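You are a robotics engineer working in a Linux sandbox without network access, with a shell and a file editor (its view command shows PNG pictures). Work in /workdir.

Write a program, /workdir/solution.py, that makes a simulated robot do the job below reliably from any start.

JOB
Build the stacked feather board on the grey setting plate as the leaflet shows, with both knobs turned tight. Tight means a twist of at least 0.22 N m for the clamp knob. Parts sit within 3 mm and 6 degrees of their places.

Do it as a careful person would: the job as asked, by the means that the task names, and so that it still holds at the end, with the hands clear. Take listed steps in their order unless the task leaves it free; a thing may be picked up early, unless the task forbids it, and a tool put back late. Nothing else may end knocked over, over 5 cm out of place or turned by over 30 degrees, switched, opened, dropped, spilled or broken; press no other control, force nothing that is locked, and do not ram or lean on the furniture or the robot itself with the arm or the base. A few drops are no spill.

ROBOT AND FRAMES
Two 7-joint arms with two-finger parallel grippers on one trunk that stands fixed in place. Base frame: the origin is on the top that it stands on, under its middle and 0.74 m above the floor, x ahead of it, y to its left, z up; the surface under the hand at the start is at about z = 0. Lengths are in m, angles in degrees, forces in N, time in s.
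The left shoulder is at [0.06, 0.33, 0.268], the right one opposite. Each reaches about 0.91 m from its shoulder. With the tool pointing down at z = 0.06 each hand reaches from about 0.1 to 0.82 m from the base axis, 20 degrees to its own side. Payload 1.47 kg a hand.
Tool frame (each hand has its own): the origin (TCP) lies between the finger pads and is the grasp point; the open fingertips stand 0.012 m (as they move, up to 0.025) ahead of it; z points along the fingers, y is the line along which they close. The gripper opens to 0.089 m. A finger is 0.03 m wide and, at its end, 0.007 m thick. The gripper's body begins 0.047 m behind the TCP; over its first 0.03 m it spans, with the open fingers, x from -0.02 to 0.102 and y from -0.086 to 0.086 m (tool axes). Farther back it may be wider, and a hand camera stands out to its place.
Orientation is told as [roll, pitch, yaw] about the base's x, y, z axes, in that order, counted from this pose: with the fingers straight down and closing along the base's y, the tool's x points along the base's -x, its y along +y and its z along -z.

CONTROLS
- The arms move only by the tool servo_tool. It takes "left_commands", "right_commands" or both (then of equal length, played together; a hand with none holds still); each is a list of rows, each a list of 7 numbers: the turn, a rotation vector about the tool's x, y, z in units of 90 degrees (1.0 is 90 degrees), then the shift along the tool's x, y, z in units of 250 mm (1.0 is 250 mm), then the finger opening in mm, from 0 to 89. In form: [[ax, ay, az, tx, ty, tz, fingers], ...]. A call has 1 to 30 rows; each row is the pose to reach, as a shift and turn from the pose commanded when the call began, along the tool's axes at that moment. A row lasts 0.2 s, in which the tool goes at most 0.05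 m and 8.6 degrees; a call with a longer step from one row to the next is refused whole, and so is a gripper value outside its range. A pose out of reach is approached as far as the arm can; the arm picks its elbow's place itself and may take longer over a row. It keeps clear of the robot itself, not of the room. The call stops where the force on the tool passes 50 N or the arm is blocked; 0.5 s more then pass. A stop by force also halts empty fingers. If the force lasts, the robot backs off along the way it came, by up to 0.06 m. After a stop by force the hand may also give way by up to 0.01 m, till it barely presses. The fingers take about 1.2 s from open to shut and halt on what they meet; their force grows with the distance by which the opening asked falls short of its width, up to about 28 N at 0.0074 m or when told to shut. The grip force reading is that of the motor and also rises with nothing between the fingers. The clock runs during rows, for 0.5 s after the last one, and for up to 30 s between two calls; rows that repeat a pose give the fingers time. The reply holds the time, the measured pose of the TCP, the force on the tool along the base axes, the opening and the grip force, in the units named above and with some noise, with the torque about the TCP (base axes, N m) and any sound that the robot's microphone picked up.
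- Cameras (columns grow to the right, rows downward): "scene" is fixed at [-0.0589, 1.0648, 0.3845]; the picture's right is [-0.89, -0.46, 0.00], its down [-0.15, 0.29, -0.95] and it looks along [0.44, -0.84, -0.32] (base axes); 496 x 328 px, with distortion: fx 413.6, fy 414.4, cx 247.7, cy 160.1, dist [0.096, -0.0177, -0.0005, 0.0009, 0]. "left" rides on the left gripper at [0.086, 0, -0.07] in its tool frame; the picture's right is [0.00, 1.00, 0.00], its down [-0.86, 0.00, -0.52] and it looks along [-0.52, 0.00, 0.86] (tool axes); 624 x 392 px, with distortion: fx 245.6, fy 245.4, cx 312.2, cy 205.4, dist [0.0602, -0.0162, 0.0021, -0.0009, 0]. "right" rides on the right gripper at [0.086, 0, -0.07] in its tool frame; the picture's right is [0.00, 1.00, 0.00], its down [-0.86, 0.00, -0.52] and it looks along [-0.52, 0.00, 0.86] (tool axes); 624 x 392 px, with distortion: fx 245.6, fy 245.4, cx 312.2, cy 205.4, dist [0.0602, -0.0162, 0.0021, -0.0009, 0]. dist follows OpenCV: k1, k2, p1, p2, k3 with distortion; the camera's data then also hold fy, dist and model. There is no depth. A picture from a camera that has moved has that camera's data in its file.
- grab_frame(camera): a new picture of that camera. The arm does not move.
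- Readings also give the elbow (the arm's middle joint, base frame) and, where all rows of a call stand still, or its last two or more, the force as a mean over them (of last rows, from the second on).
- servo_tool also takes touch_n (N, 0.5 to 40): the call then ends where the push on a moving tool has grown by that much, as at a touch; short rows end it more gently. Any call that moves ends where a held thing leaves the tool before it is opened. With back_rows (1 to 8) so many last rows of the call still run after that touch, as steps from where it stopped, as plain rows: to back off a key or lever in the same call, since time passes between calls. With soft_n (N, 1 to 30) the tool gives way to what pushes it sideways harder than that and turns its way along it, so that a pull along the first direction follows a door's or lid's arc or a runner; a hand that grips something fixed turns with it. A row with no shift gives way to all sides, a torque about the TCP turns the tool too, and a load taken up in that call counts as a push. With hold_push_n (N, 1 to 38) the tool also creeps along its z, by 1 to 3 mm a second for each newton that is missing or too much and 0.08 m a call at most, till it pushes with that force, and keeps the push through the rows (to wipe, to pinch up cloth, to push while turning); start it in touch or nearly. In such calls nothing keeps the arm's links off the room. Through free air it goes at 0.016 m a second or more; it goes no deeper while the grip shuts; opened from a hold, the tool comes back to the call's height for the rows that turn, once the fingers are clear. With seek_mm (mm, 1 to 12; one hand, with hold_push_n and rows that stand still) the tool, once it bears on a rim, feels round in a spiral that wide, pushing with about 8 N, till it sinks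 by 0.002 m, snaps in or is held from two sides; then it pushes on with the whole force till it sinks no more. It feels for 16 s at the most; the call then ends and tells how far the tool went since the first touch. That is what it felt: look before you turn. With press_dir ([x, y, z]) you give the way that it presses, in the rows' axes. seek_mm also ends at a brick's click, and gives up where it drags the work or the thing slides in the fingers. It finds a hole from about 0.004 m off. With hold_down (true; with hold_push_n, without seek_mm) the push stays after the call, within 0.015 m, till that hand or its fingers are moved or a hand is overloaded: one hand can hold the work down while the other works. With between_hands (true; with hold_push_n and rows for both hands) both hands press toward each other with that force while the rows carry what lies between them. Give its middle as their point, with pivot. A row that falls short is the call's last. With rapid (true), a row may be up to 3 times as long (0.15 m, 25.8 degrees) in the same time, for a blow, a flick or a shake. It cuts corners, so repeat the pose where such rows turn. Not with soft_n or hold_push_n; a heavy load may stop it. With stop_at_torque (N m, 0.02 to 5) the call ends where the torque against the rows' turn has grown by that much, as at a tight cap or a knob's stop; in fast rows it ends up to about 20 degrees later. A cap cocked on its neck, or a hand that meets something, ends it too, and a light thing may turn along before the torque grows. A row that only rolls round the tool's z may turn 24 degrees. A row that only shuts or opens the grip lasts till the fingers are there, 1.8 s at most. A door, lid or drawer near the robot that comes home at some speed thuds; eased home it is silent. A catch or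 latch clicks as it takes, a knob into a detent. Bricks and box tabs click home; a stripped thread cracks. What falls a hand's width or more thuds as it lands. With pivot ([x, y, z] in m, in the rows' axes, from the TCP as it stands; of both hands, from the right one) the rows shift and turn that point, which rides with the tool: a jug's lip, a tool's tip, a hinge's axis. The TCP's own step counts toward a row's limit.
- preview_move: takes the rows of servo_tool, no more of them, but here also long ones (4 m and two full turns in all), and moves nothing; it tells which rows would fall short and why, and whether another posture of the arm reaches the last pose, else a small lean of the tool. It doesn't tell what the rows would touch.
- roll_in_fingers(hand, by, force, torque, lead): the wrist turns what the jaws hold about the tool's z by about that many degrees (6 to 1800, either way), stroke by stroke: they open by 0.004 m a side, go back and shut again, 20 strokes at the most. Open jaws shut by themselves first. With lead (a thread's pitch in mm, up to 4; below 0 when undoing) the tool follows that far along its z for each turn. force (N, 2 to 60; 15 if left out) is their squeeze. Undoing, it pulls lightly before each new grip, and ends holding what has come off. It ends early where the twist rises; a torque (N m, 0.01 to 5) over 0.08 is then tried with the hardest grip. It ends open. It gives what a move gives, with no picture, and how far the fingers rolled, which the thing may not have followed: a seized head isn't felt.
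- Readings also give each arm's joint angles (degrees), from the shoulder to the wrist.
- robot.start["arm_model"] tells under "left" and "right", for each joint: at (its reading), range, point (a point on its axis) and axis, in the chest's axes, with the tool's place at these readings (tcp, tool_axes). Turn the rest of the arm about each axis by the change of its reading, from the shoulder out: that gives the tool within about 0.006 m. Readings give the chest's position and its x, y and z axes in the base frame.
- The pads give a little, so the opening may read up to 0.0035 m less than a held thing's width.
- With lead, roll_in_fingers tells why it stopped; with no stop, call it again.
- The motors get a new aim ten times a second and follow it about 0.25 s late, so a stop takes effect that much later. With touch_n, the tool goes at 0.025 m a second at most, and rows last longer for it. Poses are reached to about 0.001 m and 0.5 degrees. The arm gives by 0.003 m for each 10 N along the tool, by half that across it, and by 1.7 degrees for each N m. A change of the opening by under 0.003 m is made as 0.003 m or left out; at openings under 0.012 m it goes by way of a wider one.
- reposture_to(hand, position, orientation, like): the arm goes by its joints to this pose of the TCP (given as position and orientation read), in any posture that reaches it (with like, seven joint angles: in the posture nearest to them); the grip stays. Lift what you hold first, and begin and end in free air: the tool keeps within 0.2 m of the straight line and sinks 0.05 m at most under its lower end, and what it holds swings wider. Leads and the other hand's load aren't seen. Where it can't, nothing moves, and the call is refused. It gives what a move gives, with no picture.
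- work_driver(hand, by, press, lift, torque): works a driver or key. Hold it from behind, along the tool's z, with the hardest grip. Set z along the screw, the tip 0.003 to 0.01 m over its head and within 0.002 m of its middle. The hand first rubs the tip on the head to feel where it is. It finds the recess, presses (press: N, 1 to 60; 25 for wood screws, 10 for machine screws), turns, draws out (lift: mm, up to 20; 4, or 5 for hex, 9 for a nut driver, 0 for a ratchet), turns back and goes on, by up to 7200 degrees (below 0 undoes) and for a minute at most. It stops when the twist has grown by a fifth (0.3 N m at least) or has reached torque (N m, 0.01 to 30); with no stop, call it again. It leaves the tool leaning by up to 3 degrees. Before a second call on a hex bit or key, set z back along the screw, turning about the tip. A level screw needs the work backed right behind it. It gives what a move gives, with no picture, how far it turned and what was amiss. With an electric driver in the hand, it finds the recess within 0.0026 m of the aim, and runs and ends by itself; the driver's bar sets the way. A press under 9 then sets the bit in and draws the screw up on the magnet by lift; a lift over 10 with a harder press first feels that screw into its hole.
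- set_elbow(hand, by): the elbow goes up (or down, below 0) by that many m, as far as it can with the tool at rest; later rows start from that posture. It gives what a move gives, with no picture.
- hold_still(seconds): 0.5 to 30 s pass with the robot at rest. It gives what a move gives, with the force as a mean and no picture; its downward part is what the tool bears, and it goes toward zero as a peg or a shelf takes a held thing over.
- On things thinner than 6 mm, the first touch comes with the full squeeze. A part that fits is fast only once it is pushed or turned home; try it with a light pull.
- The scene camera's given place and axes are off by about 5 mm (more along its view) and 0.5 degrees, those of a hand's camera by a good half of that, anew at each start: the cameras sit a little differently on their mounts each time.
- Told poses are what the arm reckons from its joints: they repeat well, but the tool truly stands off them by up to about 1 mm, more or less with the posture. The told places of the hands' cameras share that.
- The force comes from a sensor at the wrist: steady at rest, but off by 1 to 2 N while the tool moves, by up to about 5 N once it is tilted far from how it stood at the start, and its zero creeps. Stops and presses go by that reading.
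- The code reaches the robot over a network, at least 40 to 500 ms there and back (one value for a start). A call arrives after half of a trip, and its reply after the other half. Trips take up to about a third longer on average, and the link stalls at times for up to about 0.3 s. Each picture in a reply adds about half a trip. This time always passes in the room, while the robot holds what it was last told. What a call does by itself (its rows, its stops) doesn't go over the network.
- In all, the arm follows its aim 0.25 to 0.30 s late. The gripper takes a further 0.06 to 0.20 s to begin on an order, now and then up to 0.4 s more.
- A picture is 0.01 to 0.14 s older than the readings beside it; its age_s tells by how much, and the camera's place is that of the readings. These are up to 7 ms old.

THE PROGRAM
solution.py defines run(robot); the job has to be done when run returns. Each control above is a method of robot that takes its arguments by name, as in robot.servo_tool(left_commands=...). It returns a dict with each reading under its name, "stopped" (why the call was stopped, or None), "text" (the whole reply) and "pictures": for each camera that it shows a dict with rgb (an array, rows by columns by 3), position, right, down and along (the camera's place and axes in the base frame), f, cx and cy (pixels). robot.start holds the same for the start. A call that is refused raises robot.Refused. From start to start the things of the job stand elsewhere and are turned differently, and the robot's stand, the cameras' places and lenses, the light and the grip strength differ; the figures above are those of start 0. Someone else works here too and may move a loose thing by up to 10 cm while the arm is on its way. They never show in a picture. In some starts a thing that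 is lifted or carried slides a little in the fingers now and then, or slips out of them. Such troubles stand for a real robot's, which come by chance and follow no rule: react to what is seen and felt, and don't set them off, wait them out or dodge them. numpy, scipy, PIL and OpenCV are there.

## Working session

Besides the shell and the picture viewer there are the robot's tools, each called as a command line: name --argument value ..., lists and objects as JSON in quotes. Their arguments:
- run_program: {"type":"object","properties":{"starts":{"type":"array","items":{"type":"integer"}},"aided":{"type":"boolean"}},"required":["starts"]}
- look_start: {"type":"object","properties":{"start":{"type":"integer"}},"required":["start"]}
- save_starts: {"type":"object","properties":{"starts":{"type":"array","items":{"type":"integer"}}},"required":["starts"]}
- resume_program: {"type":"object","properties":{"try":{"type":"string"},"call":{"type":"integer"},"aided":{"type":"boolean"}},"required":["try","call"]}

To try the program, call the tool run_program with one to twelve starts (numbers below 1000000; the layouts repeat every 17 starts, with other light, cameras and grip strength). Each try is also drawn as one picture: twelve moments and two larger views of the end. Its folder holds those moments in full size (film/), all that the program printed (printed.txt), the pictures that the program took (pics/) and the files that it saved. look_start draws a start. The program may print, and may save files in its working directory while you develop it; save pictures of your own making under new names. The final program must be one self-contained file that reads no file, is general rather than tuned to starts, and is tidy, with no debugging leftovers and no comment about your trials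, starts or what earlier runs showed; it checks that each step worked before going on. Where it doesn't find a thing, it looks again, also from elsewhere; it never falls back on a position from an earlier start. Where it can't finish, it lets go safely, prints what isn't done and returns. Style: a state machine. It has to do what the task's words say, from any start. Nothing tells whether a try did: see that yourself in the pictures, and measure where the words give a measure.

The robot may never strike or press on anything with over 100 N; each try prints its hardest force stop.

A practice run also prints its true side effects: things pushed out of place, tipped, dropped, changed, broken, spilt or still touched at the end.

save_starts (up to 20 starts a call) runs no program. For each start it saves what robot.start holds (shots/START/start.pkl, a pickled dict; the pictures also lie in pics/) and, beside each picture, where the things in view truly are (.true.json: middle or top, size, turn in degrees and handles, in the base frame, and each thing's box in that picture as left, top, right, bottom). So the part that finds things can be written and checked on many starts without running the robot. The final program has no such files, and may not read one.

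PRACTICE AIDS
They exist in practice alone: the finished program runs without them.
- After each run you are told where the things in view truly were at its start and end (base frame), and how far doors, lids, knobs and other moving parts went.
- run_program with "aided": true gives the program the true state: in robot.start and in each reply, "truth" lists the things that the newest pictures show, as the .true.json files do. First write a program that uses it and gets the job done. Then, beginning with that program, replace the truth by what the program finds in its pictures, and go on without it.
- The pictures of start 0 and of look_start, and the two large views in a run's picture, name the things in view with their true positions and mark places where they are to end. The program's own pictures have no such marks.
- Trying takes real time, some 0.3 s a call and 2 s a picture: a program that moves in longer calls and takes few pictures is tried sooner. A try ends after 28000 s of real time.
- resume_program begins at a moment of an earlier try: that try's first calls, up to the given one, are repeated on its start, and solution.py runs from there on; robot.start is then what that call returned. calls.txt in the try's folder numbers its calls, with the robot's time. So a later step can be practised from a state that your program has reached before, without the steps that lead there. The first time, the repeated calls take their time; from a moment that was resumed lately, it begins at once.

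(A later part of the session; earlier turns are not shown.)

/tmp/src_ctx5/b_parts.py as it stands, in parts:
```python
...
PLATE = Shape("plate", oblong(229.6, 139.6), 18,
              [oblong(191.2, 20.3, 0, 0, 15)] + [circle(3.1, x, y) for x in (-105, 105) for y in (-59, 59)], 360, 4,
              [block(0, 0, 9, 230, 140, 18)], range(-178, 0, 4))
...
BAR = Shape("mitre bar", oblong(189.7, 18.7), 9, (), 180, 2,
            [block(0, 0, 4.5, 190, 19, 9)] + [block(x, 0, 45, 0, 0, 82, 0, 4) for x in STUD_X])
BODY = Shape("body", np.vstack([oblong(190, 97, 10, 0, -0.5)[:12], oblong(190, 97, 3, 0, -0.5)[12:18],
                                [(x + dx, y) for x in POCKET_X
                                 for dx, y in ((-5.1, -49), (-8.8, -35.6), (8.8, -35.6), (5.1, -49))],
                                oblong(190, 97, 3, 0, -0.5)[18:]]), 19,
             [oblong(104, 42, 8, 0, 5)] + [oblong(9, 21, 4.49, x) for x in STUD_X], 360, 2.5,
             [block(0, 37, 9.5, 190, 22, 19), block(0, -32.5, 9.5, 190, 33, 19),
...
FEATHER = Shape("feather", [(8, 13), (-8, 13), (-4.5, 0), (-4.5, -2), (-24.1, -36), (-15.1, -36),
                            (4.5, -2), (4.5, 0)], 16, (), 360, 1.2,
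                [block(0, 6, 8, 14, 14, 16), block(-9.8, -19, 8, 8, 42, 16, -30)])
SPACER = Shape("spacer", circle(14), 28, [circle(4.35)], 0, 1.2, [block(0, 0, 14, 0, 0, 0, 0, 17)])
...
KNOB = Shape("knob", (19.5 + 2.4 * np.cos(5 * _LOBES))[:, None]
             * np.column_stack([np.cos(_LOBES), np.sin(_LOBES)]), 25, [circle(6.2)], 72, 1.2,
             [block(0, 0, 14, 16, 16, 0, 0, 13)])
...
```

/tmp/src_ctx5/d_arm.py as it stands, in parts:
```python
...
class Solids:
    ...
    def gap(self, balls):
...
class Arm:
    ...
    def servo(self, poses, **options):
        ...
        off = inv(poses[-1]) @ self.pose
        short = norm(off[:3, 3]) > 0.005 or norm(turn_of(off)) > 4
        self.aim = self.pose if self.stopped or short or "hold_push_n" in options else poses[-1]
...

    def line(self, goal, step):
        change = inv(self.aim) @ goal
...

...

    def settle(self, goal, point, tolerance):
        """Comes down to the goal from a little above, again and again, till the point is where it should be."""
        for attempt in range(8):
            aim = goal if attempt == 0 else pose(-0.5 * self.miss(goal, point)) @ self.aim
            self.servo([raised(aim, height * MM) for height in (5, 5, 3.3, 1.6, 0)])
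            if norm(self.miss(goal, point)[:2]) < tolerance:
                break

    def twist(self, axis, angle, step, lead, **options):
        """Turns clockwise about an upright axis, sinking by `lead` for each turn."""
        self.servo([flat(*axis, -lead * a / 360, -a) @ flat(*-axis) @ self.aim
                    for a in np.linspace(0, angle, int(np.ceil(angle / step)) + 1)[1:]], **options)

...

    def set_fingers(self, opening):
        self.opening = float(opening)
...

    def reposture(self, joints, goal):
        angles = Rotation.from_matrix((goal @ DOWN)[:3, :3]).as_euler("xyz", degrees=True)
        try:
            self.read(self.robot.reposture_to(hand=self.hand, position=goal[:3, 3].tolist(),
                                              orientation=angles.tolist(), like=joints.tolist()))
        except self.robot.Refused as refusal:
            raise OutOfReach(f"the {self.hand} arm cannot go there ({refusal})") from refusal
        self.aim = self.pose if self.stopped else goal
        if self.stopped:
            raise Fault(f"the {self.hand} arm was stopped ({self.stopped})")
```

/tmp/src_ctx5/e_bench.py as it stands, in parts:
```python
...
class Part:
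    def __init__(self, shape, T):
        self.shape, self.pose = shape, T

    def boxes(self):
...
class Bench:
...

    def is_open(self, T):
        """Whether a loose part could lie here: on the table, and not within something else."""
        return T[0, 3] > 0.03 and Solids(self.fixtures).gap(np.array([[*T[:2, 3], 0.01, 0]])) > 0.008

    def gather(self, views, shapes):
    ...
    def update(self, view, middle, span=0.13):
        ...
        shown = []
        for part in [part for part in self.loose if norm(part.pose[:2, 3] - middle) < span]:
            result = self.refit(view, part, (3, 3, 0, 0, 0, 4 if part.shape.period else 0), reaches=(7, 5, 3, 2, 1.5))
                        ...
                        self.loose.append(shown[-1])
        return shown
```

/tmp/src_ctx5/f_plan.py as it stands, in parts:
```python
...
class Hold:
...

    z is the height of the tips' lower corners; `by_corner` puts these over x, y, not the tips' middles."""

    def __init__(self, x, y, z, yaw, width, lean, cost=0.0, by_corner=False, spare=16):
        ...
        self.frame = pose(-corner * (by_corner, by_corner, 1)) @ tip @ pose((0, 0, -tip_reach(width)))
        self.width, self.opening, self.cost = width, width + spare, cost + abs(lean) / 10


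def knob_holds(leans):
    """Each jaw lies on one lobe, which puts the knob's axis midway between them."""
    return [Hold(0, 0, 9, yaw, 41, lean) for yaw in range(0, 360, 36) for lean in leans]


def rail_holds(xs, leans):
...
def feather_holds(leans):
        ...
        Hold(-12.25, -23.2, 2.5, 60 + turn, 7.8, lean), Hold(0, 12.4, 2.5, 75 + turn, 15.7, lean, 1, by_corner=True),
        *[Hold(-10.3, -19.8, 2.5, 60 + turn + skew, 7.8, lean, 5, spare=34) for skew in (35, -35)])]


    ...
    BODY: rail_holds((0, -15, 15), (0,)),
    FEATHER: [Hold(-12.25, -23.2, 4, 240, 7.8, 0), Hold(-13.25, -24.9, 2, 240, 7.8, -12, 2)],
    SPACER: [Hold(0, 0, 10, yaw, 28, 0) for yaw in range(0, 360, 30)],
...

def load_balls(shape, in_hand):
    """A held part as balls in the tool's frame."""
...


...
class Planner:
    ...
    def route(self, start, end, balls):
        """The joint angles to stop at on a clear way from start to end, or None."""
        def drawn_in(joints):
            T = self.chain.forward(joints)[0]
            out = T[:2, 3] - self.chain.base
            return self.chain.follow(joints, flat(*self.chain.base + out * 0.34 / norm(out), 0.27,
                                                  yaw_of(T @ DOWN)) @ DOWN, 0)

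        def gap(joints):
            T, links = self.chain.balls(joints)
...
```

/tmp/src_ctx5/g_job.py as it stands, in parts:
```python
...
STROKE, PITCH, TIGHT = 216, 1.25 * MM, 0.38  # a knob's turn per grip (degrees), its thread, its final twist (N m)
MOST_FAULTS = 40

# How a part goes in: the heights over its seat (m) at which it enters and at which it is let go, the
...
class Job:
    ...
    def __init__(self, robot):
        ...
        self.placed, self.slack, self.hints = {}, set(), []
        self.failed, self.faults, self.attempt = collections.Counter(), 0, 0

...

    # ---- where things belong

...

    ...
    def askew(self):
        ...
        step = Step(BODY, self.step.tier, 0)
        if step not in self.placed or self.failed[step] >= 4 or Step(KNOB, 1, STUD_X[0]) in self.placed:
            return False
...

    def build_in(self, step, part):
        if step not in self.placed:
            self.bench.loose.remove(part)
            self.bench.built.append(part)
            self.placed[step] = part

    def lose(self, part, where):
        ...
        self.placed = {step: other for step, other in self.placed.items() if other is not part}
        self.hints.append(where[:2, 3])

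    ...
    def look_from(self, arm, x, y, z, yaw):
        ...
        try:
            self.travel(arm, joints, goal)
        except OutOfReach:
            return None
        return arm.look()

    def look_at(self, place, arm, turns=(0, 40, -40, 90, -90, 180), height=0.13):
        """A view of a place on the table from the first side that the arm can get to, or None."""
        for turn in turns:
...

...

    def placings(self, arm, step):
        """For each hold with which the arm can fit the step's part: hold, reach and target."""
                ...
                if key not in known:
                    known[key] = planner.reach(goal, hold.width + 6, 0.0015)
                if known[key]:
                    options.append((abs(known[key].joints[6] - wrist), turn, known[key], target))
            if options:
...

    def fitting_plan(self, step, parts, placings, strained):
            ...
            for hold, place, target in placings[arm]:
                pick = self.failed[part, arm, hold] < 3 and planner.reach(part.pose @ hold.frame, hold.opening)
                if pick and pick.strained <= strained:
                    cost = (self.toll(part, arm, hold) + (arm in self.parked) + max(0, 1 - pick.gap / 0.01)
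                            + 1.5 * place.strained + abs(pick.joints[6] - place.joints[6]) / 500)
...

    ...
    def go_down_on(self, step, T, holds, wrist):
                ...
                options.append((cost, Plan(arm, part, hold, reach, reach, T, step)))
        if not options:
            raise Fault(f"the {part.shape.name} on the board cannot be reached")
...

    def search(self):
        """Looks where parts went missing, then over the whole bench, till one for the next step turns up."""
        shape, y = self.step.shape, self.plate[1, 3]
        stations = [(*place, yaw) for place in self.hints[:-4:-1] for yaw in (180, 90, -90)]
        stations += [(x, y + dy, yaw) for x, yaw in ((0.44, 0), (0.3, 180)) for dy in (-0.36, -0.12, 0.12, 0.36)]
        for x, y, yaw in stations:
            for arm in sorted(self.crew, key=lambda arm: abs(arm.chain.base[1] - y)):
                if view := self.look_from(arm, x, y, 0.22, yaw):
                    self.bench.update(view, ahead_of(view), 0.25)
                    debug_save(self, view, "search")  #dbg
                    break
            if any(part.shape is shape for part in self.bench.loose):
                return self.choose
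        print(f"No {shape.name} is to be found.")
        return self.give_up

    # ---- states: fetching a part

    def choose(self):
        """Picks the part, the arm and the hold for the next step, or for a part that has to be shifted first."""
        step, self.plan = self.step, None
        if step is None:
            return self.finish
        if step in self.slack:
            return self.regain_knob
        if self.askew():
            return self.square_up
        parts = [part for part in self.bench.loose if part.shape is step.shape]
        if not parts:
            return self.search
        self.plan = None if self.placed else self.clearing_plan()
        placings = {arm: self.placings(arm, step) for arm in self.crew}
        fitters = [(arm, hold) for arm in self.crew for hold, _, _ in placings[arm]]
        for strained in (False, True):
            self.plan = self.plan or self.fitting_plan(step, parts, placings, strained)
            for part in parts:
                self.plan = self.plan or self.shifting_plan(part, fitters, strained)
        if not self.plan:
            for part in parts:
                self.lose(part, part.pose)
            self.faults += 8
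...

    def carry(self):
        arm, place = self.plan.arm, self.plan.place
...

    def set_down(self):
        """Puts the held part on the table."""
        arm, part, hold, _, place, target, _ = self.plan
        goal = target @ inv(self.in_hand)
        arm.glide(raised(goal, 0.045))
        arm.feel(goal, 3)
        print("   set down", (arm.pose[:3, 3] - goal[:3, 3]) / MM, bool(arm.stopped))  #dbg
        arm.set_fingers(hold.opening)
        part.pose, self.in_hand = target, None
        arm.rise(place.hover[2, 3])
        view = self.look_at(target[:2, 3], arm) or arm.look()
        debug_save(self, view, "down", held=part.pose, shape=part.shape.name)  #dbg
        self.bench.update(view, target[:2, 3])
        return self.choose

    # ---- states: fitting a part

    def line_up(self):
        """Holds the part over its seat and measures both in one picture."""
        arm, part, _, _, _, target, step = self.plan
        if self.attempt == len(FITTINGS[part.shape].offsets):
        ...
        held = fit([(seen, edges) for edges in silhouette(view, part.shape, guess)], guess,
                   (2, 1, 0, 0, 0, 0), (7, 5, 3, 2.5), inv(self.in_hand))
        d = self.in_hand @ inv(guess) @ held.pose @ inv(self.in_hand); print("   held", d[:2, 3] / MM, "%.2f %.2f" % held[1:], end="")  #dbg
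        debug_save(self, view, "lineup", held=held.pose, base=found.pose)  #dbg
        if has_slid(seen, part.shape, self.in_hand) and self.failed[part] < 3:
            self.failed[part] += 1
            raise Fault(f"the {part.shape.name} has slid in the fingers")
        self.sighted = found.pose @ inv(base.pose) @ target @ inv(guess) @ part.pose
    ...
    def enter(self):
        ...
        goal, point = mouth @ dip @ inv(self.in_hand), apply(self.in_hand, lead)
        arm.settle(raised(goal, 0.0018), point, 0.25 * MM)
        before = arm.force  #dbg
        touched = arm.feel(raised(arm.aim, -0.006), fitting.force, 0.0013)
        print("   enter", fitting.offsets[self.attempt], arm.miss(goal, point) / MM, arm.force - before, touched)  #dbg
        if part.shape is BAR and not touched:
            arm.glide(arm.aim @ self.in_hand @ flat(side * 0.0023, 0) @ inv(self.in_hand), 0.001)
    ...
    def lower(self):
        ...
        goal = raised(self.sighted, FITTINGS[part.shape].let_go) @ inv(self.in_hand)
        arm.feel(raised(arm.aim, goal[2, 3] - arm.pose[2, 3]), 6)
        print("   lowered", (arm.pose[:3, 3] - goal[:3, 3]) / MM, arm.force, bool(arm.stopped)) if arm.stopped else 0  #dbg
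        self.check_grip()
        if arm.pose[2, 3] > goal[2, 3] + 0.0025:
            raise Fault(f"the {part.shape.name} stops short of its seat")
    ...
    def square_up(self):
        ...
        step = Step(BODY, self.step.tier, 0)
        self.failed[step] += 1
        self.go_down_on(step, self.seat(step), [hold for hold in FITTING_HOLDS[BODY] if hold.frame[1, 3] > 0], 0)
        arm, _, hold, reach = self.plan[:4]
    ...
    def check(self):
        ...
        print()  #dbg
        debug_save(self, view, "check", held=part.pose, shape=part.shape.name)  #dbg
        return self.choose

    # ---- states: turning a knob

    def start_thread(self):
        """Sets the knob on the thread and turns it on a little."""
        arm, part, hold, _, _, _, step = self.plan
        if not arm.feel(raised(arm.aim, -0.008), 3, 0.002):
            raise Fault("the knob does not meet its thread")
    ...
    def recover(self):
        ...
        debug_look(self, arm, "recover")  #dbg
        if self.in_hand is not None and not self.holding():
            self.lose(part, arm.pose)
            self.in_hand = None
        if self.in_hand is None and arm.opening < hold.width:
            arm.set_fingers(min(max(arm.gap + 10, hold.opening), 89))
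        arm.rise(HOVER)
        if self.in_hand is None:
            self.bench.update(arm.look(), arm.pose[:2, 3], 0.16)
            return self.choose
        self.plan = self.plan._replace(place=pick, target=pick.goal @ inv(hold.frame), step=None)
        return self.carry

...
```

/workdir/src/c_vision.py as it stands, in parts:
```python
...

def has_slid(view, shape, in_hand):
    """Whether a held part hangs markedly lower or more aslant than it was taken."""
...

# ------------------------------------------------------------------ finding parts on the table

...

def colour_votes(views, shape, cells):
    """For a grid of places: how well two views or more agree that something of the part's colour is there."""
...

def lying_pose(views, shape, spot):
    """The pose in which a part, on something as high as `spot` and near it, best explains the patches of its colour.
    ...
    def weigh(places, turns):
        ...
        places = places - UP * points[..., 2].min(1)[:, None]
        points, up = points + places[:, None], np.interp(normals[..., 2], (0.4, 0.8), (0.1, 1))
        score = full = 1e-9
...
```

```bash
cd /workdir; cat > /tmp/ed.py <<'E'
def edit(name, *pairs):
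    p='/workdir/src/'+name; s=open(p).read()
    for a,b in zip(pairs[::2],pairs[1::2]):
        if isinstance(a,tuple):
            assert s.count(a[0])==1,(name,a[0],s.count(a[0])); i=s.index(a[0]); j=s.index(a[1],i) if a[1] else len(s); s=s[:i]+b+s[j:]
        else:
            assert s.count(a)==1,(name,a,s.count(a)); s=s.replace(a,b)
    open(p,'w').write(s)
E
cp /tmp/ed.py dev/ed.py; cat > /tmp/p1.py <<'E'
exec(open('/workdir/dev/ed.py').read())
edit('c_vision.py',
 ('def has_slid(', '# ------------------------------------------------------------------ finding parts on the table'), '',
 'np.interp(normals[..., 2], (0.4, 0.8), (0.1, 1))','np.interp(normals[..., 2], (0.5, 0.7), (0.1, 1))',
 ('def colour_votes(','def lying_pose('), '''def colour_patches(views, shape, cells):
    """The places of a grid at which two views or more show a patch of the part's colour: pairs of vote and place."""
    values, visible = np.array([plan_view(view, colour_mask(view, shape), cells) for view in views]).swapaxes(0, 1)
    agreed = np.where(visible, values, 1).min(0) * (visible.sum(0) >= 2)
    votes = ndimage.gaussian_filter(agreed, 2) - ndimage.gaussian_filter(agreed, 10)
    peaks = (votes > 0.2) & (votes == ndimage.maximum_filter(votes, 15))
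    return list(zip(votes[peaks], cells[peaks]))


''')
edit('d_arm.py',
 ('        short = norm(off[:3, 3]) > 0.005','    def line(self'), '''        short = "out of reach" in self.text and (norm(off[:3, 3]) > 0.003 or norm(turn_of(off)) > 3)
        self.aim = self.pose if self.stopped or short or "hold_push_n" in options else poses[-1]
        if short and not self.stopped:
            print(self.text[self.text.find("out of reach"):][:200].replace("\\n", " "))  #dbg
            raise OutOfReach(f"the {self.hand} hand fell short")

''',
 ('    def settle(self','    def twist('), '''    def settle(self, goal, point, tolerance):
        """Comes down to the goal from a little above, again and again, till the point is where it should be.

        Says whether the tool met something."""
        for attempt in range(8):
            aim = goal if attempt == 0 else pose(-0.5 * self.miss(goal, point)) @ self.aim
            self.servo([raised(aim, height * MM) for height in (5, 5, 3.3, 1.6, 0)], touch_n=6)
            if self.stopped or norm(self.miss(goal, point)[:2]) < tolerance:
                break
        return bool(self.stopped)

''',
 '''    def set_fingers(self''','''    def can_reach(self, goal):
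        text = self.robot.preview_move(**self.rows([goal]))["text"]  #dbg
        print("   preview", text[:260]) if "no clear posture" in text else 0  #dbg
        return "no clear posture" not in self.robot.preview_move(**self.rows([goal]))["text"]

    def set_fingers(self''',
 ('    def reposture(self',None), '''    def reposture(self, joints, goal):
        """Goes to a posture by the joints; where that is refused, the tool is led along the same way."""
        angles = Rotation.from_matrix((goal @ DOWN)[:3, :3]).as_euler("xyz", degrees=True)
        try:
            self.read(self.robot.reposture_to(hand=self.hand, position=goal[:3, 3].tolist(),
                                              orientation=angles.tolist(), like=joints.tolist()))
        except self.robot.Refused:
            print("   refused", self.hand, self.joints.round(), joints.round())  #dbg
            for stop in np.linspace(self.joints, joints, 8)[1:-1]:
                self.glide(self.chain.forward(stop)[0])
            self.glide(goal)
        self.aim = self.pose if self.stopped else goal
        if self.stopped:
            raise Fault(f"the {self.hand} arm was stopped ({self.stopped})")
''')
edit('e_bench.py',
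 '''    def __init__(self, shape, T):
        self.shape, self.pose = shape, T
''','''    def __init__(self, shape, T, fallen=False):
        self.shape, self.pose, self.fallen = shape, T, fallen
''',
 '''    def is_open(self, T):
        """Whether a loose part could lie here: on the table, and not within something else."""
        return T[0, 3] > 0.03 and Solids(self.fixtures).gap(np.array([[*T[:2, 3], 0.01, 0]])) > 0.008
''','''    def is_open(self, T, room=0.008):
        """Whether a loose part could lie here: on the table, and not within something else."""
        return T[0, 3] > 0.03 and Solids(self.fixtures).gap(np.array([[*T[:2, 3], 0.01, 0]])) > room

    def lacks(self, shape):
        return sum(part.shape is shape for part in self.loose + self.built) < NEEDED[shape]
''',
 '''        for part in [part for part in self.loose if norm(part.pose[:2, 3] - middle) < span]:''',
 '''        for part in [part for part in self.loose if norm(part.pose[:2, 3] - middle) < span and not part.fallen]:''',
 '''        return shown
''','''        return shown

    def find_fallen(self, views, shape, middle, span):
        """The pose of a missing part near `middle`, however it lies on the table or the board; or None."""
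        alike = [part for part in [self.plate] + self.loose + self.built
                 if part.shape is shape or {part.shape, shape}.isdisjoint((FEATHER, BODY))]
        views = [view.without([corners_of(box) for part in alike for box in part.boxes()]) for view in views]
        patches = []
        for level in [0, PLATE.height] + [part.pose[2, 3] + BODY.height for part in self.built if part.shape is BODY]:
            for vote, cell in colour_patches(views, shape, grid(middle - span, middle + span,
                                                                level + 0.7 * shape.height, 2.5 * shape.grain)):
                if apart(pose(cell), self.plate.pose) < 0.14 if level else self.is_open(pose(cell), -0.005):
                    patches.append((vote, (*cell[:2], level)))
        finds = [lying_pose(views, shape, np.array(spot)) for _, spot in sorted(patches)[:-4:-1]]
        print("   fallen", [(np.round(v, 2).item(), np.round(s, 3).tolist()) for v, s in sorted(patches)[:-4:-1]], [round(m, 2).item() for _, m in finds])  #dbg
        T, match = max(finds, key=lambda find: find[1], default=(None, 0))
        return T if match > 0.4 else None
''')
edit('f_plan.py',
 '''    z is the height of the tips' lower corners; `by_corner` puts these over x, y, not the tips' middles."""''',
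 '''    z is the height of the tips' lower corners; `by_corner` puts these over x, y, not the tips' middles.
    `frame` is the tool's pose on the part, `landing` its pose over the place where the part is put down."""''',
 '''        self.width, self.opening, self.cost = width, width + spare, cost + abs(lean) / 10
''','''        self.width, self.opening, self.cost = width, width + spare, cost + abs(lean) / 10
        self.landing = self.frame

    def clears(self, shape):
        """Whether the open fingers come down past the part itself."""
        return all(Solids(shape.bulk).gap(carried(raised(self.frame, height), hand_balls(self.opening))) > 0.003
                   for height in (0, 0.006, 0.012))
''',
 "Hold(-10.3, -19.8, 2.5, 60 + turn + skew, 7.8, lean, 5, spare=34) for skew in (35, -35)])]",
 "Hold(-13.3, -25, 2.5, 60 + turn + skew, 7.8, lean, 5, spare=34) for skew in (35, -35)])\n        if hold.clears(FEATHER)]",
 "FEATHER: [Hold(-12.25, -23.2, 4, 240, 7.8, 0),","FEATHER: [Hold(-12.25, -23.2, 2, 240, 7.8, 0),",
 '''def load_balls(''','''GRIPS = {  # where a fallen part can be gripped: a point (mm) and a direction in its own frame, and its width there
    BAR: [((0, 0, 4.5), UP, 9), ((0, 0, 4.5), (0, 1, 0), 19)],
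    BODY: [((0, 37, 9.5), (0, 1, 0), 22), ((0, -32.5, 9.5), (0, 1, 0), 33)],
    FEATHER: [((0, 6, 8), UP, 16), ((-13, -24.5, 8), UP, 16), ((-12.25, -23.2, 8), (0.866, -0.5, 0), 7.8)],
    SPACER: [((0, 0, 14), flat(0, 0, 0, yaw)[:3, 0], 28) for yaw in range(0, 180, 15)],
    KNOB: [((0, 0, 18), flat(0, 0, 0, yaw)[:3, 1], 41) for yaw in range(0, 180, 36)],
}
MOST_TILT = 62


def righting_holds(part):
    """Holds for a fallen part. Each lands with the hand tilted, and the part as low and as nearly upright as may be."""
    skin, holds = SKINS[part.shape][:, :3], []
    floor = apply(part.pose, skin)[:, 2].min() / MM
    for (point, across, width), turn, lean in itertools.product(GRIPS[part.shape], (90, -90), LEANS):
        (x, y, z), axis = apply(part.pose, np.array(point) * MM) / MM, part.pose[:3, :3] @ across
        if abs(axis[2]) < (0.45 if part.shape is not SPACER else 0.14):
            hold = Hold(x, y, max(floor + 2, z - 12), np.degrees(np.arctan2(axis[1], axis[0])) + turn, width, lean,
                        by_corner=z - floor < 12)
            hold.frame = inv(part.pose) @ hold.frame
            full_turn = turn_of(swing(hold.frame[:3, 2], -UP))
            tilted = pose(turn=full_turn * max(0, 1 - MOST_TILT / max(norm(full_turn), 1)))
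            balls, points = carried(tilted @ hold.frame, hand_balls(hold.opening)), apply(tilted, skin)
            height = -min(points[:, 2].min(), (balls[:, 2] - 1.25 * balls[:, 3]).min())
            hold.landing = raised(tilted, height) @ hold.frame
            hold.cost = abs(lean) / 30 + norm(turn_of(tilted)) / 10 + (points - skin)[:, 2].mean() / 0.004 + height / 0.004
            holds.append(hold)
    return holds


def load_balls(''',
 '''        def drawn_in(joints):
            T = self.chain.forward(joints)[0]
            out = T[:2, 3] - self.chain.base
            return self.chain.follow(joints, flat(*self.chain.base + out * 0.34 / norm(out), 0.27,
                                                  yaw_of(T @ DOWN)) @ DOWN, 0)
''','''        def drawn_in(joints):
            T = self.chain.forward(joints)[0]
            out = T[:2, 3] - self.chain.base
            bearing = np.clip(np.arctan2(out[1], out[0]), -1.1, 1.1)
            place = self.chain.base + 0.34 * np.array([np.cos(bearing), np.sin(bearing)])
            return self.chain.follow(joints, flat(*place, 0.27, yaw_of(T @ DOWN)) @ DOWN, 0)
''')
edit('g_job.py',
 '''MOST_FAULTS = 40
''','''MOST_FAULTS, MOST_TOLL = 40, 3.3
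''',
 ('        self.failed, self.faults, self.attempt','    # ---- where things belong'), '''        self.setbacks, self.tries, self.faults, self.attempt = [], collections.Counter(), 0, 0

    def run(self, state):
        while state:
            debug_state(self, state)  #dbg
            try:
                state = state()
            except (Fault, self.robot.Refused) as fault:
                print(f"{state.__name__}: {fault}")
                self.faults += 1
                if self.plan:
                    self.blame(fault)
                state = self.recover if self.bench and self.faults < MOST_FAULTS else self.give_up

    def blame(self, fault):
        """Notes the poses of the tool that had a part in a fault, so that later plans shun them."""
        arm, _, _, pick, place = self.plan[:5]
        if not isinstance(fault, OutOfReach):
            self.setbacks.append((arm, pick.goal, 1))
        elif self.in_hand is None:
            self.setbacks.append((arm, pick.goal, 3))
        else:
            self.setbacks += [(arm, pick.goal, 1.5), (arm, place.goal, 1.5)]

''',
 'self.failed[step] >= 4 or','self.tries["squaring", step] >= 4 or',
 'self.hints.append(where[:2, 3])','self.hints.append((part.shape, where[:2, 3]))',
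 '''            self.travel(arm, joints, goal)
        except OutOfReach:
            return None
        return arm.look()
''','''            self.travel(arm, joints, goal)
        except OutOfReach:
            return None
        if arm.opening < 89:
            arm.set_fingers(89)
        return arm.look()
''',
 ('    def look_at(self','    def placings('), '''    def look_at(self, place, arm, yaws=None, height=0.13, back=0.02):
        """A view of a place from the first of these sides that the arm can get to, or None."""
        for yaw in yaws or yaw_of(arm.aim @ DOWN) + np.array([0, 40, -40, 90, -90, 180]):
            if view := self.look_from(arm, *(flat(*place, height, yaw) @ flat(-back, 0))[:3, 3], yaw):
                return view
        return None

    def look_round(self, place, height, back):
        """Views of a place from three sides, as far as an arm gets there."""
        views = []
        for arm in sorted(self.crew, key=lambda arm: norm(arm.chain.base - place) + 0.2 * (arm in self.parked)):
            out = place - arm.chain.base
            for side in np.degrees(np.arctan2(out[1], out[0])) + np.array([60, 180, 300]):
                view = (self.look_at(place, arm, [side, side + 35, side - 35], height, back)
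                        or self.look_at(place, arm, [side, side + 35, side - 35], height + 0.07, back - 0.04))
                views += [view] if view else []
            if len(views) > 1:
                break
        return views

    # ---- making plans

    def toll(self, arm, goal):
        """How much has gone wrong for an arm at or near a pose of its tool."""
        return sum(weight * np.exp(-(norm(T[:3, 3] - goal[:3, 3]) / 0.03) ** 2)
                   * (0.2 + np.exp(-(norm(turn_of(inv(T) @ goal)) / 12) ** 2))
                   for other, T, weight in self.setbacks if other is arm)

    def reach(self, planner, arm, goal, opening, least=0.003):
        return planner.reach(goal, opening, least) if self.toll(arm, goal) < MOST_TOLL else None

''',
 'known[key] = planner.reach(goal, hold.width + 6, 0.0015)','known[key] = self.reach(planner, arm, goal, hold.width + 6, 0.0015)',
 '''options.append((abs(known[key].joints[6] - wrist), turn, known[key], target))''',
 '''cost = abs(known[key].joints[6] - wrist) / 90 + self.toll(arm, goal)
                    options.append((cost, turn, known[key], target))''',
 ('                pick = self.failed[part, arm, hold] < 3 and planner.reach(part.pose @ hold.frame, hold.opening)\n                if pick and pick.strained <= strained:\n                    cost','        if not options:'), '''                pick = not part.fallen and self.reach(planner, arm, part.pose @ hold.frame, hold.opening)
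                if pick and pick.strained <= strained:
                    cost = (hold.cost + self.toll(arm, pick.goal) + self.toll(arm, place.goal) + (arm in self.parked)
                            + max(0, 1 - pick.gap / 0.01) + 1.5 * place.strained
                            + abs(pick.joints[6] - place.joints[6]) / 500)
                    plans.append((cost, Plan(arm, part, hold, pick, place, target, step)))
        return min(plans, key=lambda pair: pair[0])[1] if plans else None

    def picks(self, part, strained, more=()):
        """The ways to lift a part from where it lies, the handiest first: cost, arm, hold and reach."""
        planners = {arm: self.planner(arm, part, more=more) for arm in self.crew}
        holds = righting_holds(part) if part.fallen else SHIFTING_HOLDS[part.shape]
        ways = [(hold.cost + self.toll(arm, part.pose @ hold.frame), arm, hold) for arm in self.crew for hold in holds]
        for cost, arm, hold in sorted(ways, key=lambda way: way[0]):
            pick = self.reach(planners[arm], arm, part.pose @ hold.frame, hold.opening)
            if pick and pick.strained <= strained:
                yield cost + 3 * max(0, 1 - pick.gap / 0.012), arm, hold, pick

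    def shifting_plan(self, part, strained, fitters=None):
        """A way to stand the part where one of the pairs of arm and hold can take it with ease, or None."""
        def easy(arm, goal, opening, least):
            reach = self.reach(planners[arm], arm, goal, opening, least)
            return reach if reach and not reach.strained else None

        fitters = fitters or [(self.crew[0], FITTING_HOLDS[part.shape][0])]
        picks = sorted(itertools.islice(self.picks(part, strained), 8), key=lambda way: way[0])
        planners = {arm: self.planner(arm, part, more=self.finished_boxes()) for arm in self.crew}
        spots = self.bench.free_spots(part)[:120:3]
        for group in (picks[:1], picks[1:]) if part.fallen else (picks,):
            for spot, yaw in itertools.product(spots if group else (), range(0, 360, 30)):
                target = flat(*spot, yaw)
                if any(easy(arm, target @ hold.frame, hold.opening, 0.01) for arm, hold in fitters):
                    for _, arm, hold, pick in group:
                        place = easy(arm, target @ hold.landing, hold.opening, 0.003)
                        if place and (not part.fallen or easy(arm, place.goal @ DRAWN_BACK, hold.opening, 0.003)):
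                            return Plan(arm, part, hold, pick, place, target, None)
        return None

    def clearing_plan(self):
        """A way to right a fallen part, or to shift one that the board would make hard to get at; or None."""
        for part, strained in itertools.product(self.bench.loose, (False, True)):
            if self.tries["clearing", part] < 3 and (part.fallen or not (
                    self.placed or part.shape is BAR or any(self.picks(part, strained, self.finished_boxes())))):
                self.tries["clearing", part] += strained
                if plan := self.shifting_plan(part, strained):
                    self.tries["clearing", part] += not strained
                    return plan
        return None

    def go_down_on(self, step, T, holds, wrist):
        """Brings open fingers down around a part that is built in, as if it lay at T."""
        part, options = self.placed[step], []
        for arm, hold in itertools.product(self.crew, holds):
            if reach := self.reach(self.planner(arm, part), arm, T @ hold.frame, hold.opening):
                cost = (hold.cost + self.toll(arm, reach.goal) + (arm in self.parked) + 2 * reach.strained
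                        + abs(reach.joints[6] - arm.chain.wrist_sense * wrist) / 90)
                options.append((cost, Plan(arm, part, hold, reach, reach, T, step)))
''',
 ('    def search(self):','    def carry(self):'), '''    def search(self):
        """Has the whole bench looked over for the next step's part."""
        self.tries["search", self.step] += 1
        if self.tries["search", self.step] > 2:
            print(f"No {self.step.shape.name} is to be found.")
            return self.give_up
        self.hints += [(self.step.shape, np.array([x, self.plate[1, 3] + dy]))
                       for dy in (-0.66, 0.44, -0.44, 0.22, -0.22, 0) for x in (0.22, 0.45)]
        return self.choose

    def hunt(self):
        """Looks round a place where a missing part may have got to, upright or not."""
        shape, place = self.hints.pop()
        views = self.look_round(place, 0.2, 0)
        for view in views:
            self.bench.update(view, place, 0.18)
            debug_save(self, view, "hunt", shape=shape.name, place=place)  #dbg
        T = self.bench.find_fallen(views, shape, place, 0.18) if len(views) > 1 and self.bench.lacks(shape) else None
        if T is None:
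            return self.choose
        self.sighted = Part(shape, T, fallen=True)
        return self.examine

    def examine(self):
        """Sees from close by how a fallen part lies; it may after all be in its seat."""
        part, step = self.sighted, self.step
        middle = apply(part.pose, SKINS[part.shape][:, :3]).mean(0)
        self.bench.loose.append(part)
        views = self.look_round(middle[:2], middle[2] + 0.12, 0.07)
        self.bench.loose.remove(part)
        T = self.bench.find_fallen(views, part.shape, middle[:2], 0.06) if len(views) > 1 else None
        part.pose = part.pose if T is None else T
        [debug_save(self, view, "examine", shape=part.shape.name, held=part.pose) for view in views]  #dbg
        print("   lies", apply(part.pose, SKINS[part.shape][:, :3]).mean(0) / MM, -part.pose[2, :3], [(t["centre"], t["tilt"]) for t in self.robot.truth or [] if norm(np.array(t["centre"]) - middle) < 0.03])  #dbg
        self.bench.loose.append(part)
        if step.shape is part.shape is not KNOB and self.in_seat(step, part.pose):
            self.build_in(step, part)
            part.pose = self.seat(step)
        return self.choose

    # ---- states: fetching a part

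    def choose(self):
        """Picks the part, the arm and the hold for the next step, or for a part that has to be shifted first."""
        step, self.plan = self.step, None
        self.hints = [(shape, place) for shape, place in self.hints if self.bench.lacks(shape)]
        if step is None:
            return self.finish
        if self.hints:
            return self.hunt
        if step in self.slack:
            return self.regain_knob
        self.plan = self.clearing_plan()
        if self.plan:
            return self.approach
        if self.askew():
            return self.square_up
        parts = [part for part in self.bench.loose if part.shape is step.shape]
        if not parts:
            return self.search
        placings = {arm: self.placings(arm, step) for arm in self.crew}
        fitters = [(arm, hold) for arm in self.crew for hold, _, _ in placings[arm]]
        for strained in (False, True) if fitters else ():
            self.plan = self.plan or self.fitting_plan(step, parts, placings, strained)
            for part in parts:
                self.plan = self.plan or self.shifting_plan(part, strained, fitters)
        if not self.plan:
            for part in parts if fitters else ():
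                self.lose(part, part.pose)
            self.setbacks = [(arm, T, weight / 2) for arm, T, weight in self.setbacks]
            self.faults += 6
            raise Fault(f"no {step.shape.name} can be brought to its seat")
        return self.approach

    def approach(self):
        """Looks at the part from above; it or its neighbours may have been moved since they were last seen."""
        arm, part, hold, pick, place = self.plan[:5]
        print("  ", self.plan.step and self.plan.step[1:], "fallen" * part.fallen, part.shape.name, (part.pose[:2, 3] / MM).round(), arm.hand, pick.joints.round(), "gap", round(pick.gap / MM), "lean", round(tilt_of(pick.goal)), round(tilt_of(place.goal)), "strained" * int(pick.strained), "place strained" * int(place.strained))  #dbg
        view = self.look_at(part.pose[:2, 3], arm) if tilt_of(pick.goal) > 30 and not part.fallen else None
        self.travel(arm, pick.joints, pick.hover)
        if not arm.can_reach(place.hover):
            self.setbacks.append((arm, place.goal, 3))
            self.plan = None
            raise Fault(f"the {arm.hand} arm could not bring the {part.shape.name} to its place")
        arm.set_fingers(hold.opening)
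        view = view or arm.look()
        debug_save(self, view, "approach", held=part.pose, shape=part.shape.name)  #dbg
        shown = self.bench.update(view, part.pose[:2, 3])
        if part not in (self.bench.loose if part.fallen else shown):
            self.lose(part, part.pose)
            raise Fault(f"the {part.shape.name} is not where it was")
        pick = self.planner(arm, part).reach(part.pose @ hold.frame, hold.opening, 0.001)
        if not pick:
            raise Fault(f"there is no room to take the {part.shape.name} this way")
        self.plan = self.plan._replace(pick=pick)
        return self.take

    def take(self):
        """Goes down, makes sure from close by that the part is still there, grips and lifts it."""
        arm, part, hold, pick = self.plan[:4]
        if not arm.can_glide(pick.goal):
            raise OutOfReach(f"the {part.shape.name} is out of reach this way")
        arm.glide(pick.hover)
        arm.glide(raised(pick.goal, 0.03))
        if not part.fallen:
            view = arm.look()
            close = self.bench.refit(view, part, (2, 2, 0, 0, 0, 2 if part.shape.period else 0))
            d = inv(part.pose) @ close.pose; print("   close", d[:2, 3] / MM, "%.1f" % yaw_of(d), "%.2f %.2f" % close[1:])  #dbg
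            debug_save(self, view, "close", held=close.pose, shape=part.shape.name)  #dbg
            if close.seen > 0.3 and (close.match < 0.35 or apart(close.pose, part.pose) > 0.003):
                raise Fault(f"the {part.shape.name} has been moved")
        if arm.feel(pick.goal, 4):
            raise Fault(f"the fingers met something beside the {part.shape.name}")
        arm.set_fingers(0)
        print("   gap %.1f" % arm.gap, (arm.pose[:3, 3] - pick.goal[:3, 3]) / MM)  #dbg
        self.check_grip()
        self.in_hand = inv(raised(pick.goal, arm.pose[2, 3] - pick.goal[2, 3])) @ part.pose
        arm.rise(pick.hover[2, 3])
        return self.carry

''',
 ('    def set_down(self):','    # ---- states: fitting a part'), '''    def set_down(self):
        """Puts the held part on the table; from under one that is being righted, the hand is drawn out."""
        arm, part, hold, pick, place, target, _ = self.plan
        arm.glide(raised(place.goal, 0.03))
        arm.feel(place.goal, 3)
        print("   set down", (arm.pose[:3, 3] - place.goal[:3, 3]) / MM, bool(arm.stopped))  #dbg
        debug_look(self, arm, "landing") if part.fallen else 0  #dbg
        arm.set_fingers(hold.opening)
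        part.pose, self.in_hand = target, None
        if part.fallen and place is not pick:
            arm.glide(arm.aim @ DRAWN_BACK, 0.045)
            part.fallen = False
        arm.rise(place.hover[2, 3])
        view = self.look_at(target[:2, 3], arm) or arm.look()
        debug_save(self, view, "down", held=part.pose, shape=part.shape.name)  #dbg
        if part not in self.bench.update(view, target[:2, 3]):
            self.lose(part, target)
        return self.choose

''',
 '''                   (2, 1, 0, 0, 0, 0), (7, 5, 3, 2.5), inv(self.in_hand))
        d = self.in_hand @ inv(guess) @ held.pose @ inv(self.in_hand); print("   held", d[:2, 3] / MM, "%.2f %.2f" % held[1:], end="")  #dbg
''','''                   (3, 1, 0, 0, 0, 0), (12, 8, 5, 3, 2.5), inv(self.in_hand))
        shift = self.in_hand[:3, :3] @ (inv(guess) @ held.pose)[:3, 3]
        print("   held", shift[:2] / MM, "%.2f %.2f" % held[1:])  #dbg
''',
 '''        if has_slid(seen, part.shape, self.in_hand) and self.failed[part] < 3:
            self.failed[part] += 1
''','''        if (held.match < 0.35 or not -0.003 < shift[0] < 0.0019) and self.tries["grip", step] < 3:
            self.tries["grip", step] += 1
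''',
 '''        arm.settle(raised(goal, 0.0018), point, 0.25 * MM)
        before = arm.force  #dbg
        touched = arm.feel(raised(arm.aim, -0.006), fitting.force, 0.0013)
''','''        before = arm.force  #dbg
        touched = (arm.settle(raised(goal, 0.0018), point, 0.25 * MM)
                   or arm.feel(raised(arm.aim, -0.006), fitting.force, 0.0013))
''',
 "arm.feel(raised(arm.aim, goal[2, 3] - arm.pose[2, 3]), 6)","arm.feel(raised(arm.aim, goal[2, 3] - arm.pose[2, 3]), 9)",
 "if arm.pose[2, 3] > goal[2, 3] + 0.0025:","if arm.pose[2, 3] > goal[2, 3] + 0.006:",
 "        self.failed[step] += 1\n",'        self.tries["squaring", step] += 1\n',
 '''    def build_in(self, step, part):''','''    def in_seat(self, step, T):
        """Whether a part at T sits where it belongs; a body may lie anywhere along its slots."""
        off = inv(self.seat(step)) @ T
        play = (0.0025, 0.008 if step.shape is BODY else 0.0025, 0.0025)
        turn = wrap(yaw_of(off), step.shape.period) if step.shape.period > 90 else 0
        return all(np.abs(off[:3, 3]) < play) and abs(turn) < 6 and off[2, 2] > 0.995

    def build_in(self, step, part):''',
 '''        debug_save(self, view, "check", held=part.pose, shape=part.shape.name)  #dbg
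        return self.choose
''','''        debug_save(self, view, "check", held=part.pose, shape=part.shape.name)  #dbg
        if found.seen > 0.25 and not (found.match > 0.4 and self.in_seat(step, found.pose)):
            if part.shape is KNOB:
                self.slack.add(step)
            elif self.tries["squaring", step] == 0:
                self.lose(part, part.pose)
            raise Fault(f"the {part.shape.name} is not in its seat")
        return self.choose
''',
 '''        if self.in_hand is not None and not self.holding():
            self.lose(part, arm.pose)
            self.in_hand = None
''','''        if self.in_hand is not None and not self.holding():
            self.lose(part, arm.pose)
            self.in_hand = None
        elif self.in_hand is None and part.fallen:
            self.lose(part, part.pose)
''',
 '''            self.bench.update(arm.look(), arm.pose[:2, 3], 0.16)
            return self.choose
''','''            self.bench.update(arm.look(), arm.pose[:2, 3], 0.16)
            self.plan = None
            return self.choose
''',
 '''            self.bench.built.append(part)
            self.placed[step] = part
''','''            self.bench.built.append(part)
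            self.placed[step], part.fallen = part, False
''')
edit('f_plan.py','MOST_TILT = 62\n','MOST_TILT, DRAWN_BACK = 62, pose((0, 0, -0.04))\n')
E
python /tmp/p1.py && grep -n "failed" src/*.py; cat > dev/x3.py <<'E'
exec(open('/workdir/dev/lib.py').read())
print(len(SHIFTING_HOLDS[FEATHER]), collections.Counter(round(h.cost-abs(round(tilt_of(h.frame)))/10) for h in SHIFTING_HOLDS[FEATHER]))
for sh in (FEATHER,SPACER,KNOB,BAR):
  for down in RESTS[sh]:
    T=swing(down,-UP); T=raised(T,-apply(T,SKINS[sh][:,:3])[:,2].min()); p=Part(sh,T,True)
    H=sorted(righting_holds(p),key=lambda h:h.cost); print(sh.name,down,len(H))
    for h in H[:4 if sh is FEATHER else 2]:
        P=h.landing@inv(h.frame); print('   cost %.1f w %.0f lean %.0f land tilt %.0f rest %.0f low %.0f com %.0f'%(h.cost,h.width,tilt_of(T@h.frame),tilt_of(h.landing),norm(turn_of(P)),apply(P,SKINS[sh][:,:3])[:,2].min()/MM,apply(P,SKINS[sh][:,:3])[:,2].mean()/MM), apply(h.frame,(0,0,0.025))/MM)
E
OMP_NUM_THREADS=1 python dev/x3.py
```

```text
58 Counter({5: 22, 0: 18, 1: 18})
feather [-0. -0. -1.] 18
   cost 0.0 w 8 lean 0 land tilt 0 rest 0 low -0 com 8 [-12.25  -23.2     1.763]
   cost 0.0 w 8 lean 0 land tilt 0 rest 0 low -0 com 8 [-12.25  -23.2     1.763]
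   cost 0.5 w 8 lean 15 land tilt 15 rest 0 low -0 com 8 [-19.525 -35.801   5.653]
   cost 0.5 w 8 lean 15 land tilt 15 rest 0 low -0 com 8 [ -4.975 -10.599   5.653]
feather [0. 0. 1.] 18
   cost 13.2 w 8 lean 50 land tilt 62 rest 68 low -0 com 27 [ -7.338 -14.693   2.662]
   cost 14.0 w 8 lean 40 land tilt 62 rest 78 low 0 com 27 [ -6.428 -13.117   4.54 ]
   cost 14.6 w 8 lean 28 land tilt 62 rest 90 low 0 com 26 [ -5.572 -11.634   7.167]
   cost 15.6 w 8 lean 15 land tilt 62 rest 103 low -0 com 27 [ -4.975 -10.599  10.347]
feather (-0.95, 0.31, 0) 36
   cost 8.7 w 16 lean 50 land tilt 62 rest 28 low 5 com 25 [ 0.946 -4.458  8.   ]
   cost 8.7 w 16 lean 50 land tilt 62 rest 28 low 5 com 25 [ 0.946 -4.458  8.   ]
   cost 8.7 w 16 lean 40 land tilt 62 rest 28 low 8 com 26 [-1.386 -5.641  8.   ]
   cost 8.7 w 16 lean 40 land tilt 62 rest 28 low 8 com 26 [-1.386 -5.641  8.   ]
feather (0.87, -0.5, 0) 36
   cost 8.5 w 16 lean 28 land tilt 62 rest 28 low 12 com 27 [-7.595 -4.915  8.   ]
   cost 8.5 w 16 lean 28 land tilt 62 rest 28 low 12 com 27 [-7.595 -4.915  8.   ]
   cost 8.5 w 16 lean 40 land tilt 62 rest 28 low 9 com 25 [-8.977 -2.1    8.   ]
   cost 8.5 w 16 lean 40 land tilt 62 rest 28 low 9 com 25 [-8.977 -2.1    8.   ]
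feather (0, 1, 0) 36
   cost 7.7 w 16 lean 15 land tilt 62 rest 28 low 8 com 26 [-12.998 -16.374   8.   ]
   cost 7.7 w 16 lean 15 land tilt 62 rest 28 low 8 com 26 [-12.998 -16.374   8.   ]
   cost 7.7 w 16 lean 28 land tilt 62 rest 28 low 5 com 24 [-12.996 -19.534   8.   ]
   cost 7.7 w 16 lean 28 land tilt 62 rest 28 low 5 com 24 [-12.996 -19.534   8.   ]
spacer [-0. -0. -1.] 216
   cost 0.0 w 28 lean 0 land tilt 0 rest 0 low 0 com 14 [ 0.    -0.     1.772]
   cost 0.0 w 28 lean 0 land tilt 0 rest 0 low 0 com 14 [ 0.    -0.     1.772]
spacer (1, 0, 0) 18
   cost 0.9 w 28 lean 28 land tilt 62 rest 0 low 0 com 14 [ 5.025 -0.    13.893]
   cost 1.3 w 28 lean 40 land tilt 50 rest 0 low -0 com 14 [ 2.399 -0.    13.854]
knob [-0. -0. -1.] 90
   cost 0.0 w 41 lean 0 land tilt 0 rest 0 low 0 com 15 [ 0.    -0.     4.784]
   cost 0.0 w 41 lean 0 land tilt 0 rest 0 low 0 com 15 [ 0.    -0.     4.784]
knob [0. 0. 1.] 90
   cost 10.1 w 41 lean 50 land tilt 62 rest 68 low 2 com 22 [-8.554 -6.215 12.291]
   cost 10.1 w 41 lean 50 land tilt 62 rest 68 low 4 com 22 [ -3.267 -10.056  12.291]
knob (0.68, 0.5, -0.53) 18
   cost 0.0 w 41 lean 0 land tilt 58 rest 0 low -0 com 15 [ 9.017  6.63  10.972]
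   cost 0.5 w 41 lean 15 land tilt 43 rest 0 low -0 com 15 [ 6.204  4.563 12.792]
mitre bar [-0. -0. -1.] 18
   cost 0.0 w 19 lean 0 land tilt 0 rest 0 low 0 com 18 [ 0.    -0.     1.998]
   cost 0.0 w 19 lean 0 land tilt 0 rest 0 low 0 com 18 [ 0.    -0.     1.998]
mitre bar (0, 1, 0) 18
   cost 8.9 w 9 lean 0 land tilt 62 rest 28 low 24 com 43 [0.    7.534 4.5  ]
   cost 8.9 w 9 lean 0 land tilt 62 rest 28 low 24 com 43 [0.    7.534 4.5  ]
```

```bash
cd /workdir; cat > /tmp/p1.py <<'E'
exec(open('/workdir/dev/ed.py').read())
edit('e_bench.py',
 '''    def find_fallen(self, views, shape, middle, span):
        """The pose of a missing part near `middle`, however it lies on the table or the board; or None."""
''','''    def find_fallen(self, views, shape, middle, span, seat):
        """The pose of a missing part near `middle`, however it lies on the table, the board or the seat; or None."""
''',
 '''        patches = []
        for level in [0, PLATE.height] + [part.pose[2, 3] + BODY.height for part in self.built if part.shape is BODY]:
''','''        patches, bodies = [], [part.pose[2, 3] + BODY.height for part in self.built if part.shape is BODY]
        for level in [0, PLATE.height, seat[2, 3], *bodies] if len(views) > 1 and self.lacks(shape) else ():
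''')
edit('g_job.py',
 '''        T = self.bench.find_fallen(views, shape, place, 0.18) if len(views) > 1 and self.bench.lacks(shape) else None
''','''        T = self.bench.find_fallen(views, shape, place, 0.18, self.seat(self.step))
''',
 '''self.bench.find_fallen(views, part.shape, middle[:2], 0.06) if len(views) > 1 else None''','''self.bench.find_fallen(views, part.shape, middle[:2], 0.06, self.seat(step))''',
 '''            self.lose(part, target)
        return self.choose
''','''            self.lose(part, target)
            if self.bench.lacks(part.shape):
                raise Fault(f"the {part.shape.name} does not stand where it was put")
        return self.choose
''',
 '''        if step is None:
            return self.finish
''','''        self.tries["choice"] += 1
        if step is None:
            return self.finish
        if self.tries["choice"] > MOST_CHOICES:
            return self.give_up
''',
 'MOST_FAULTS, MOST_TOLL = 40, 3.3','MOST_FAULTS, MOST_CHOICES, MOST_TOLL = 50, 200, 3.3')
E
python /tmp/p1.py; cat > dev/e1.py <<'E'

Part.fallen = False
def exp(self):
    self.setbacks, self.tries, self.faults = [], collections.Counter(), 0
    self.hints = [(FEATHER, p) for p in self.hints]
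    return self.choose
Job.exp=exp
E
grep -n "^\[" runs/026_start2/log.txt | sed -n 14,24p; sed -n 267,271p runs/026_start2/calls.txt; python build.py dev resume=026_start2:269 state=exp extra=dev/e1.py stop=7
```

```text
66:[choose call 200 t 383]
71:[recover call 211 t 403]
72:[choose call 215 t 406]
79:[choose call 237 t 447]
91:[recover call 262 t 493]
93:[recover call 265 t 499]
94:[choose call 269 t 503]
99:[choose call 286 t 538]
106:[choose call 313 t 590]
109:[choose call 328 t 618]
116:[choose call 348 t 653]
267 501.6 s servo_tool
268 502.7 s servo_tool
269 503.1 s grab_frame
270 509.9 s reposture_to
271 511.2 s servo_tool
1866 lines
```

resume_program --try "runs/026_start2" --call 269 --aided true

```text
start 2: the program ran to its end; ended at 3514 s after 1498 calls; force stops 1, the hardest at 70 N; side effects: none; picture: runs/030_start2/film.png
truly, at the start (base frame, m): mitre bar middle [0.437, 0.291, 0.045], turned -98.0 degrees; feather board body middle [0.14, 0.506, 0.01], turned -137.0 degrees; feather middle [0.499, 0.304, 0.008], turned -15.0 degrees; feather middle [0.213, 0.204, 0.008], turned -1.0 degrees; feather middle [0.356, 0.139, 0.008], turned -177.0 degrees; feather middle [0.559, -0.009, 0.008], turned -59.0 degrees; feather middle [0.203, -0.09, 0.008], turned -37.0 degrees; feather board body middle [0.386, 0.674, 0.01], turned -87.0 degrees; feather middle [0.527, -0.076, 0.008], turned -96.0 degrees; feather middle [0.368, 0.221, 0.008], turned 95.0 degrees; feather middle [0.489, 0.132, 0.008], turned -62.0 degrees; feather middle [0.422, 0.06, 0.008], turned -43.0 degrees; spacer middle [0.333, 0.002, 0.014], turned 90.0 degrees; spacer middle [0.589, 0.12, 0.014], turned -65.0 degrees; clamp knob middle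 [0.279, 0.111, 0.013], turned 18.0 degrees; clamp knob middle [0.432, -0.023, 0.013], turned -87.0 degrees
truly, at the end (base frame, m): mitre bar middle [0.35, 0.37, 0.053], turned -90.0 degrees; feather board body middle [0.14, 0.506, 0.01], turned -137.0 degrees; feather middle [0.463, 0.385, 0.008], turned 77.0 degrees; feather middle [0.213, 0.204, 0.008], turned -1.0 degrees; feather middle [0.288, 0.434, 0.029], turned -91.0 degrees; feather middle [0.287, 0.306, 0.029], turned -91.0 degrees; feather middle [0.287, 0.338, 0.029], turned -91.0 degrees; feather board body middle [0.341, 0.37, 0.028], turned -91.0 degrees; feather middle [0.527, -0.076, 0.008], turned -96.0 degrees; feather middle [0.288, 0.37, 0.029], turned -91.0 degrees; feather middle [0.07, 0.189, 0.008], turned -80.0 degrees; feather middle [0.288, 0.402, 0.029], turned -91.0 degrees; feather middle [0.47, 0.468, 0.008], turned -155.0 degrees; spacer middle [0.589, 0.12, 0.014], turned -65.0 degrees; clamp knob middle [0.279, 0.111, 0.013], turned 18.0 degrees; clamp knob middle [0.432, -0.023, 0.013], turned -87.0 degrees
```

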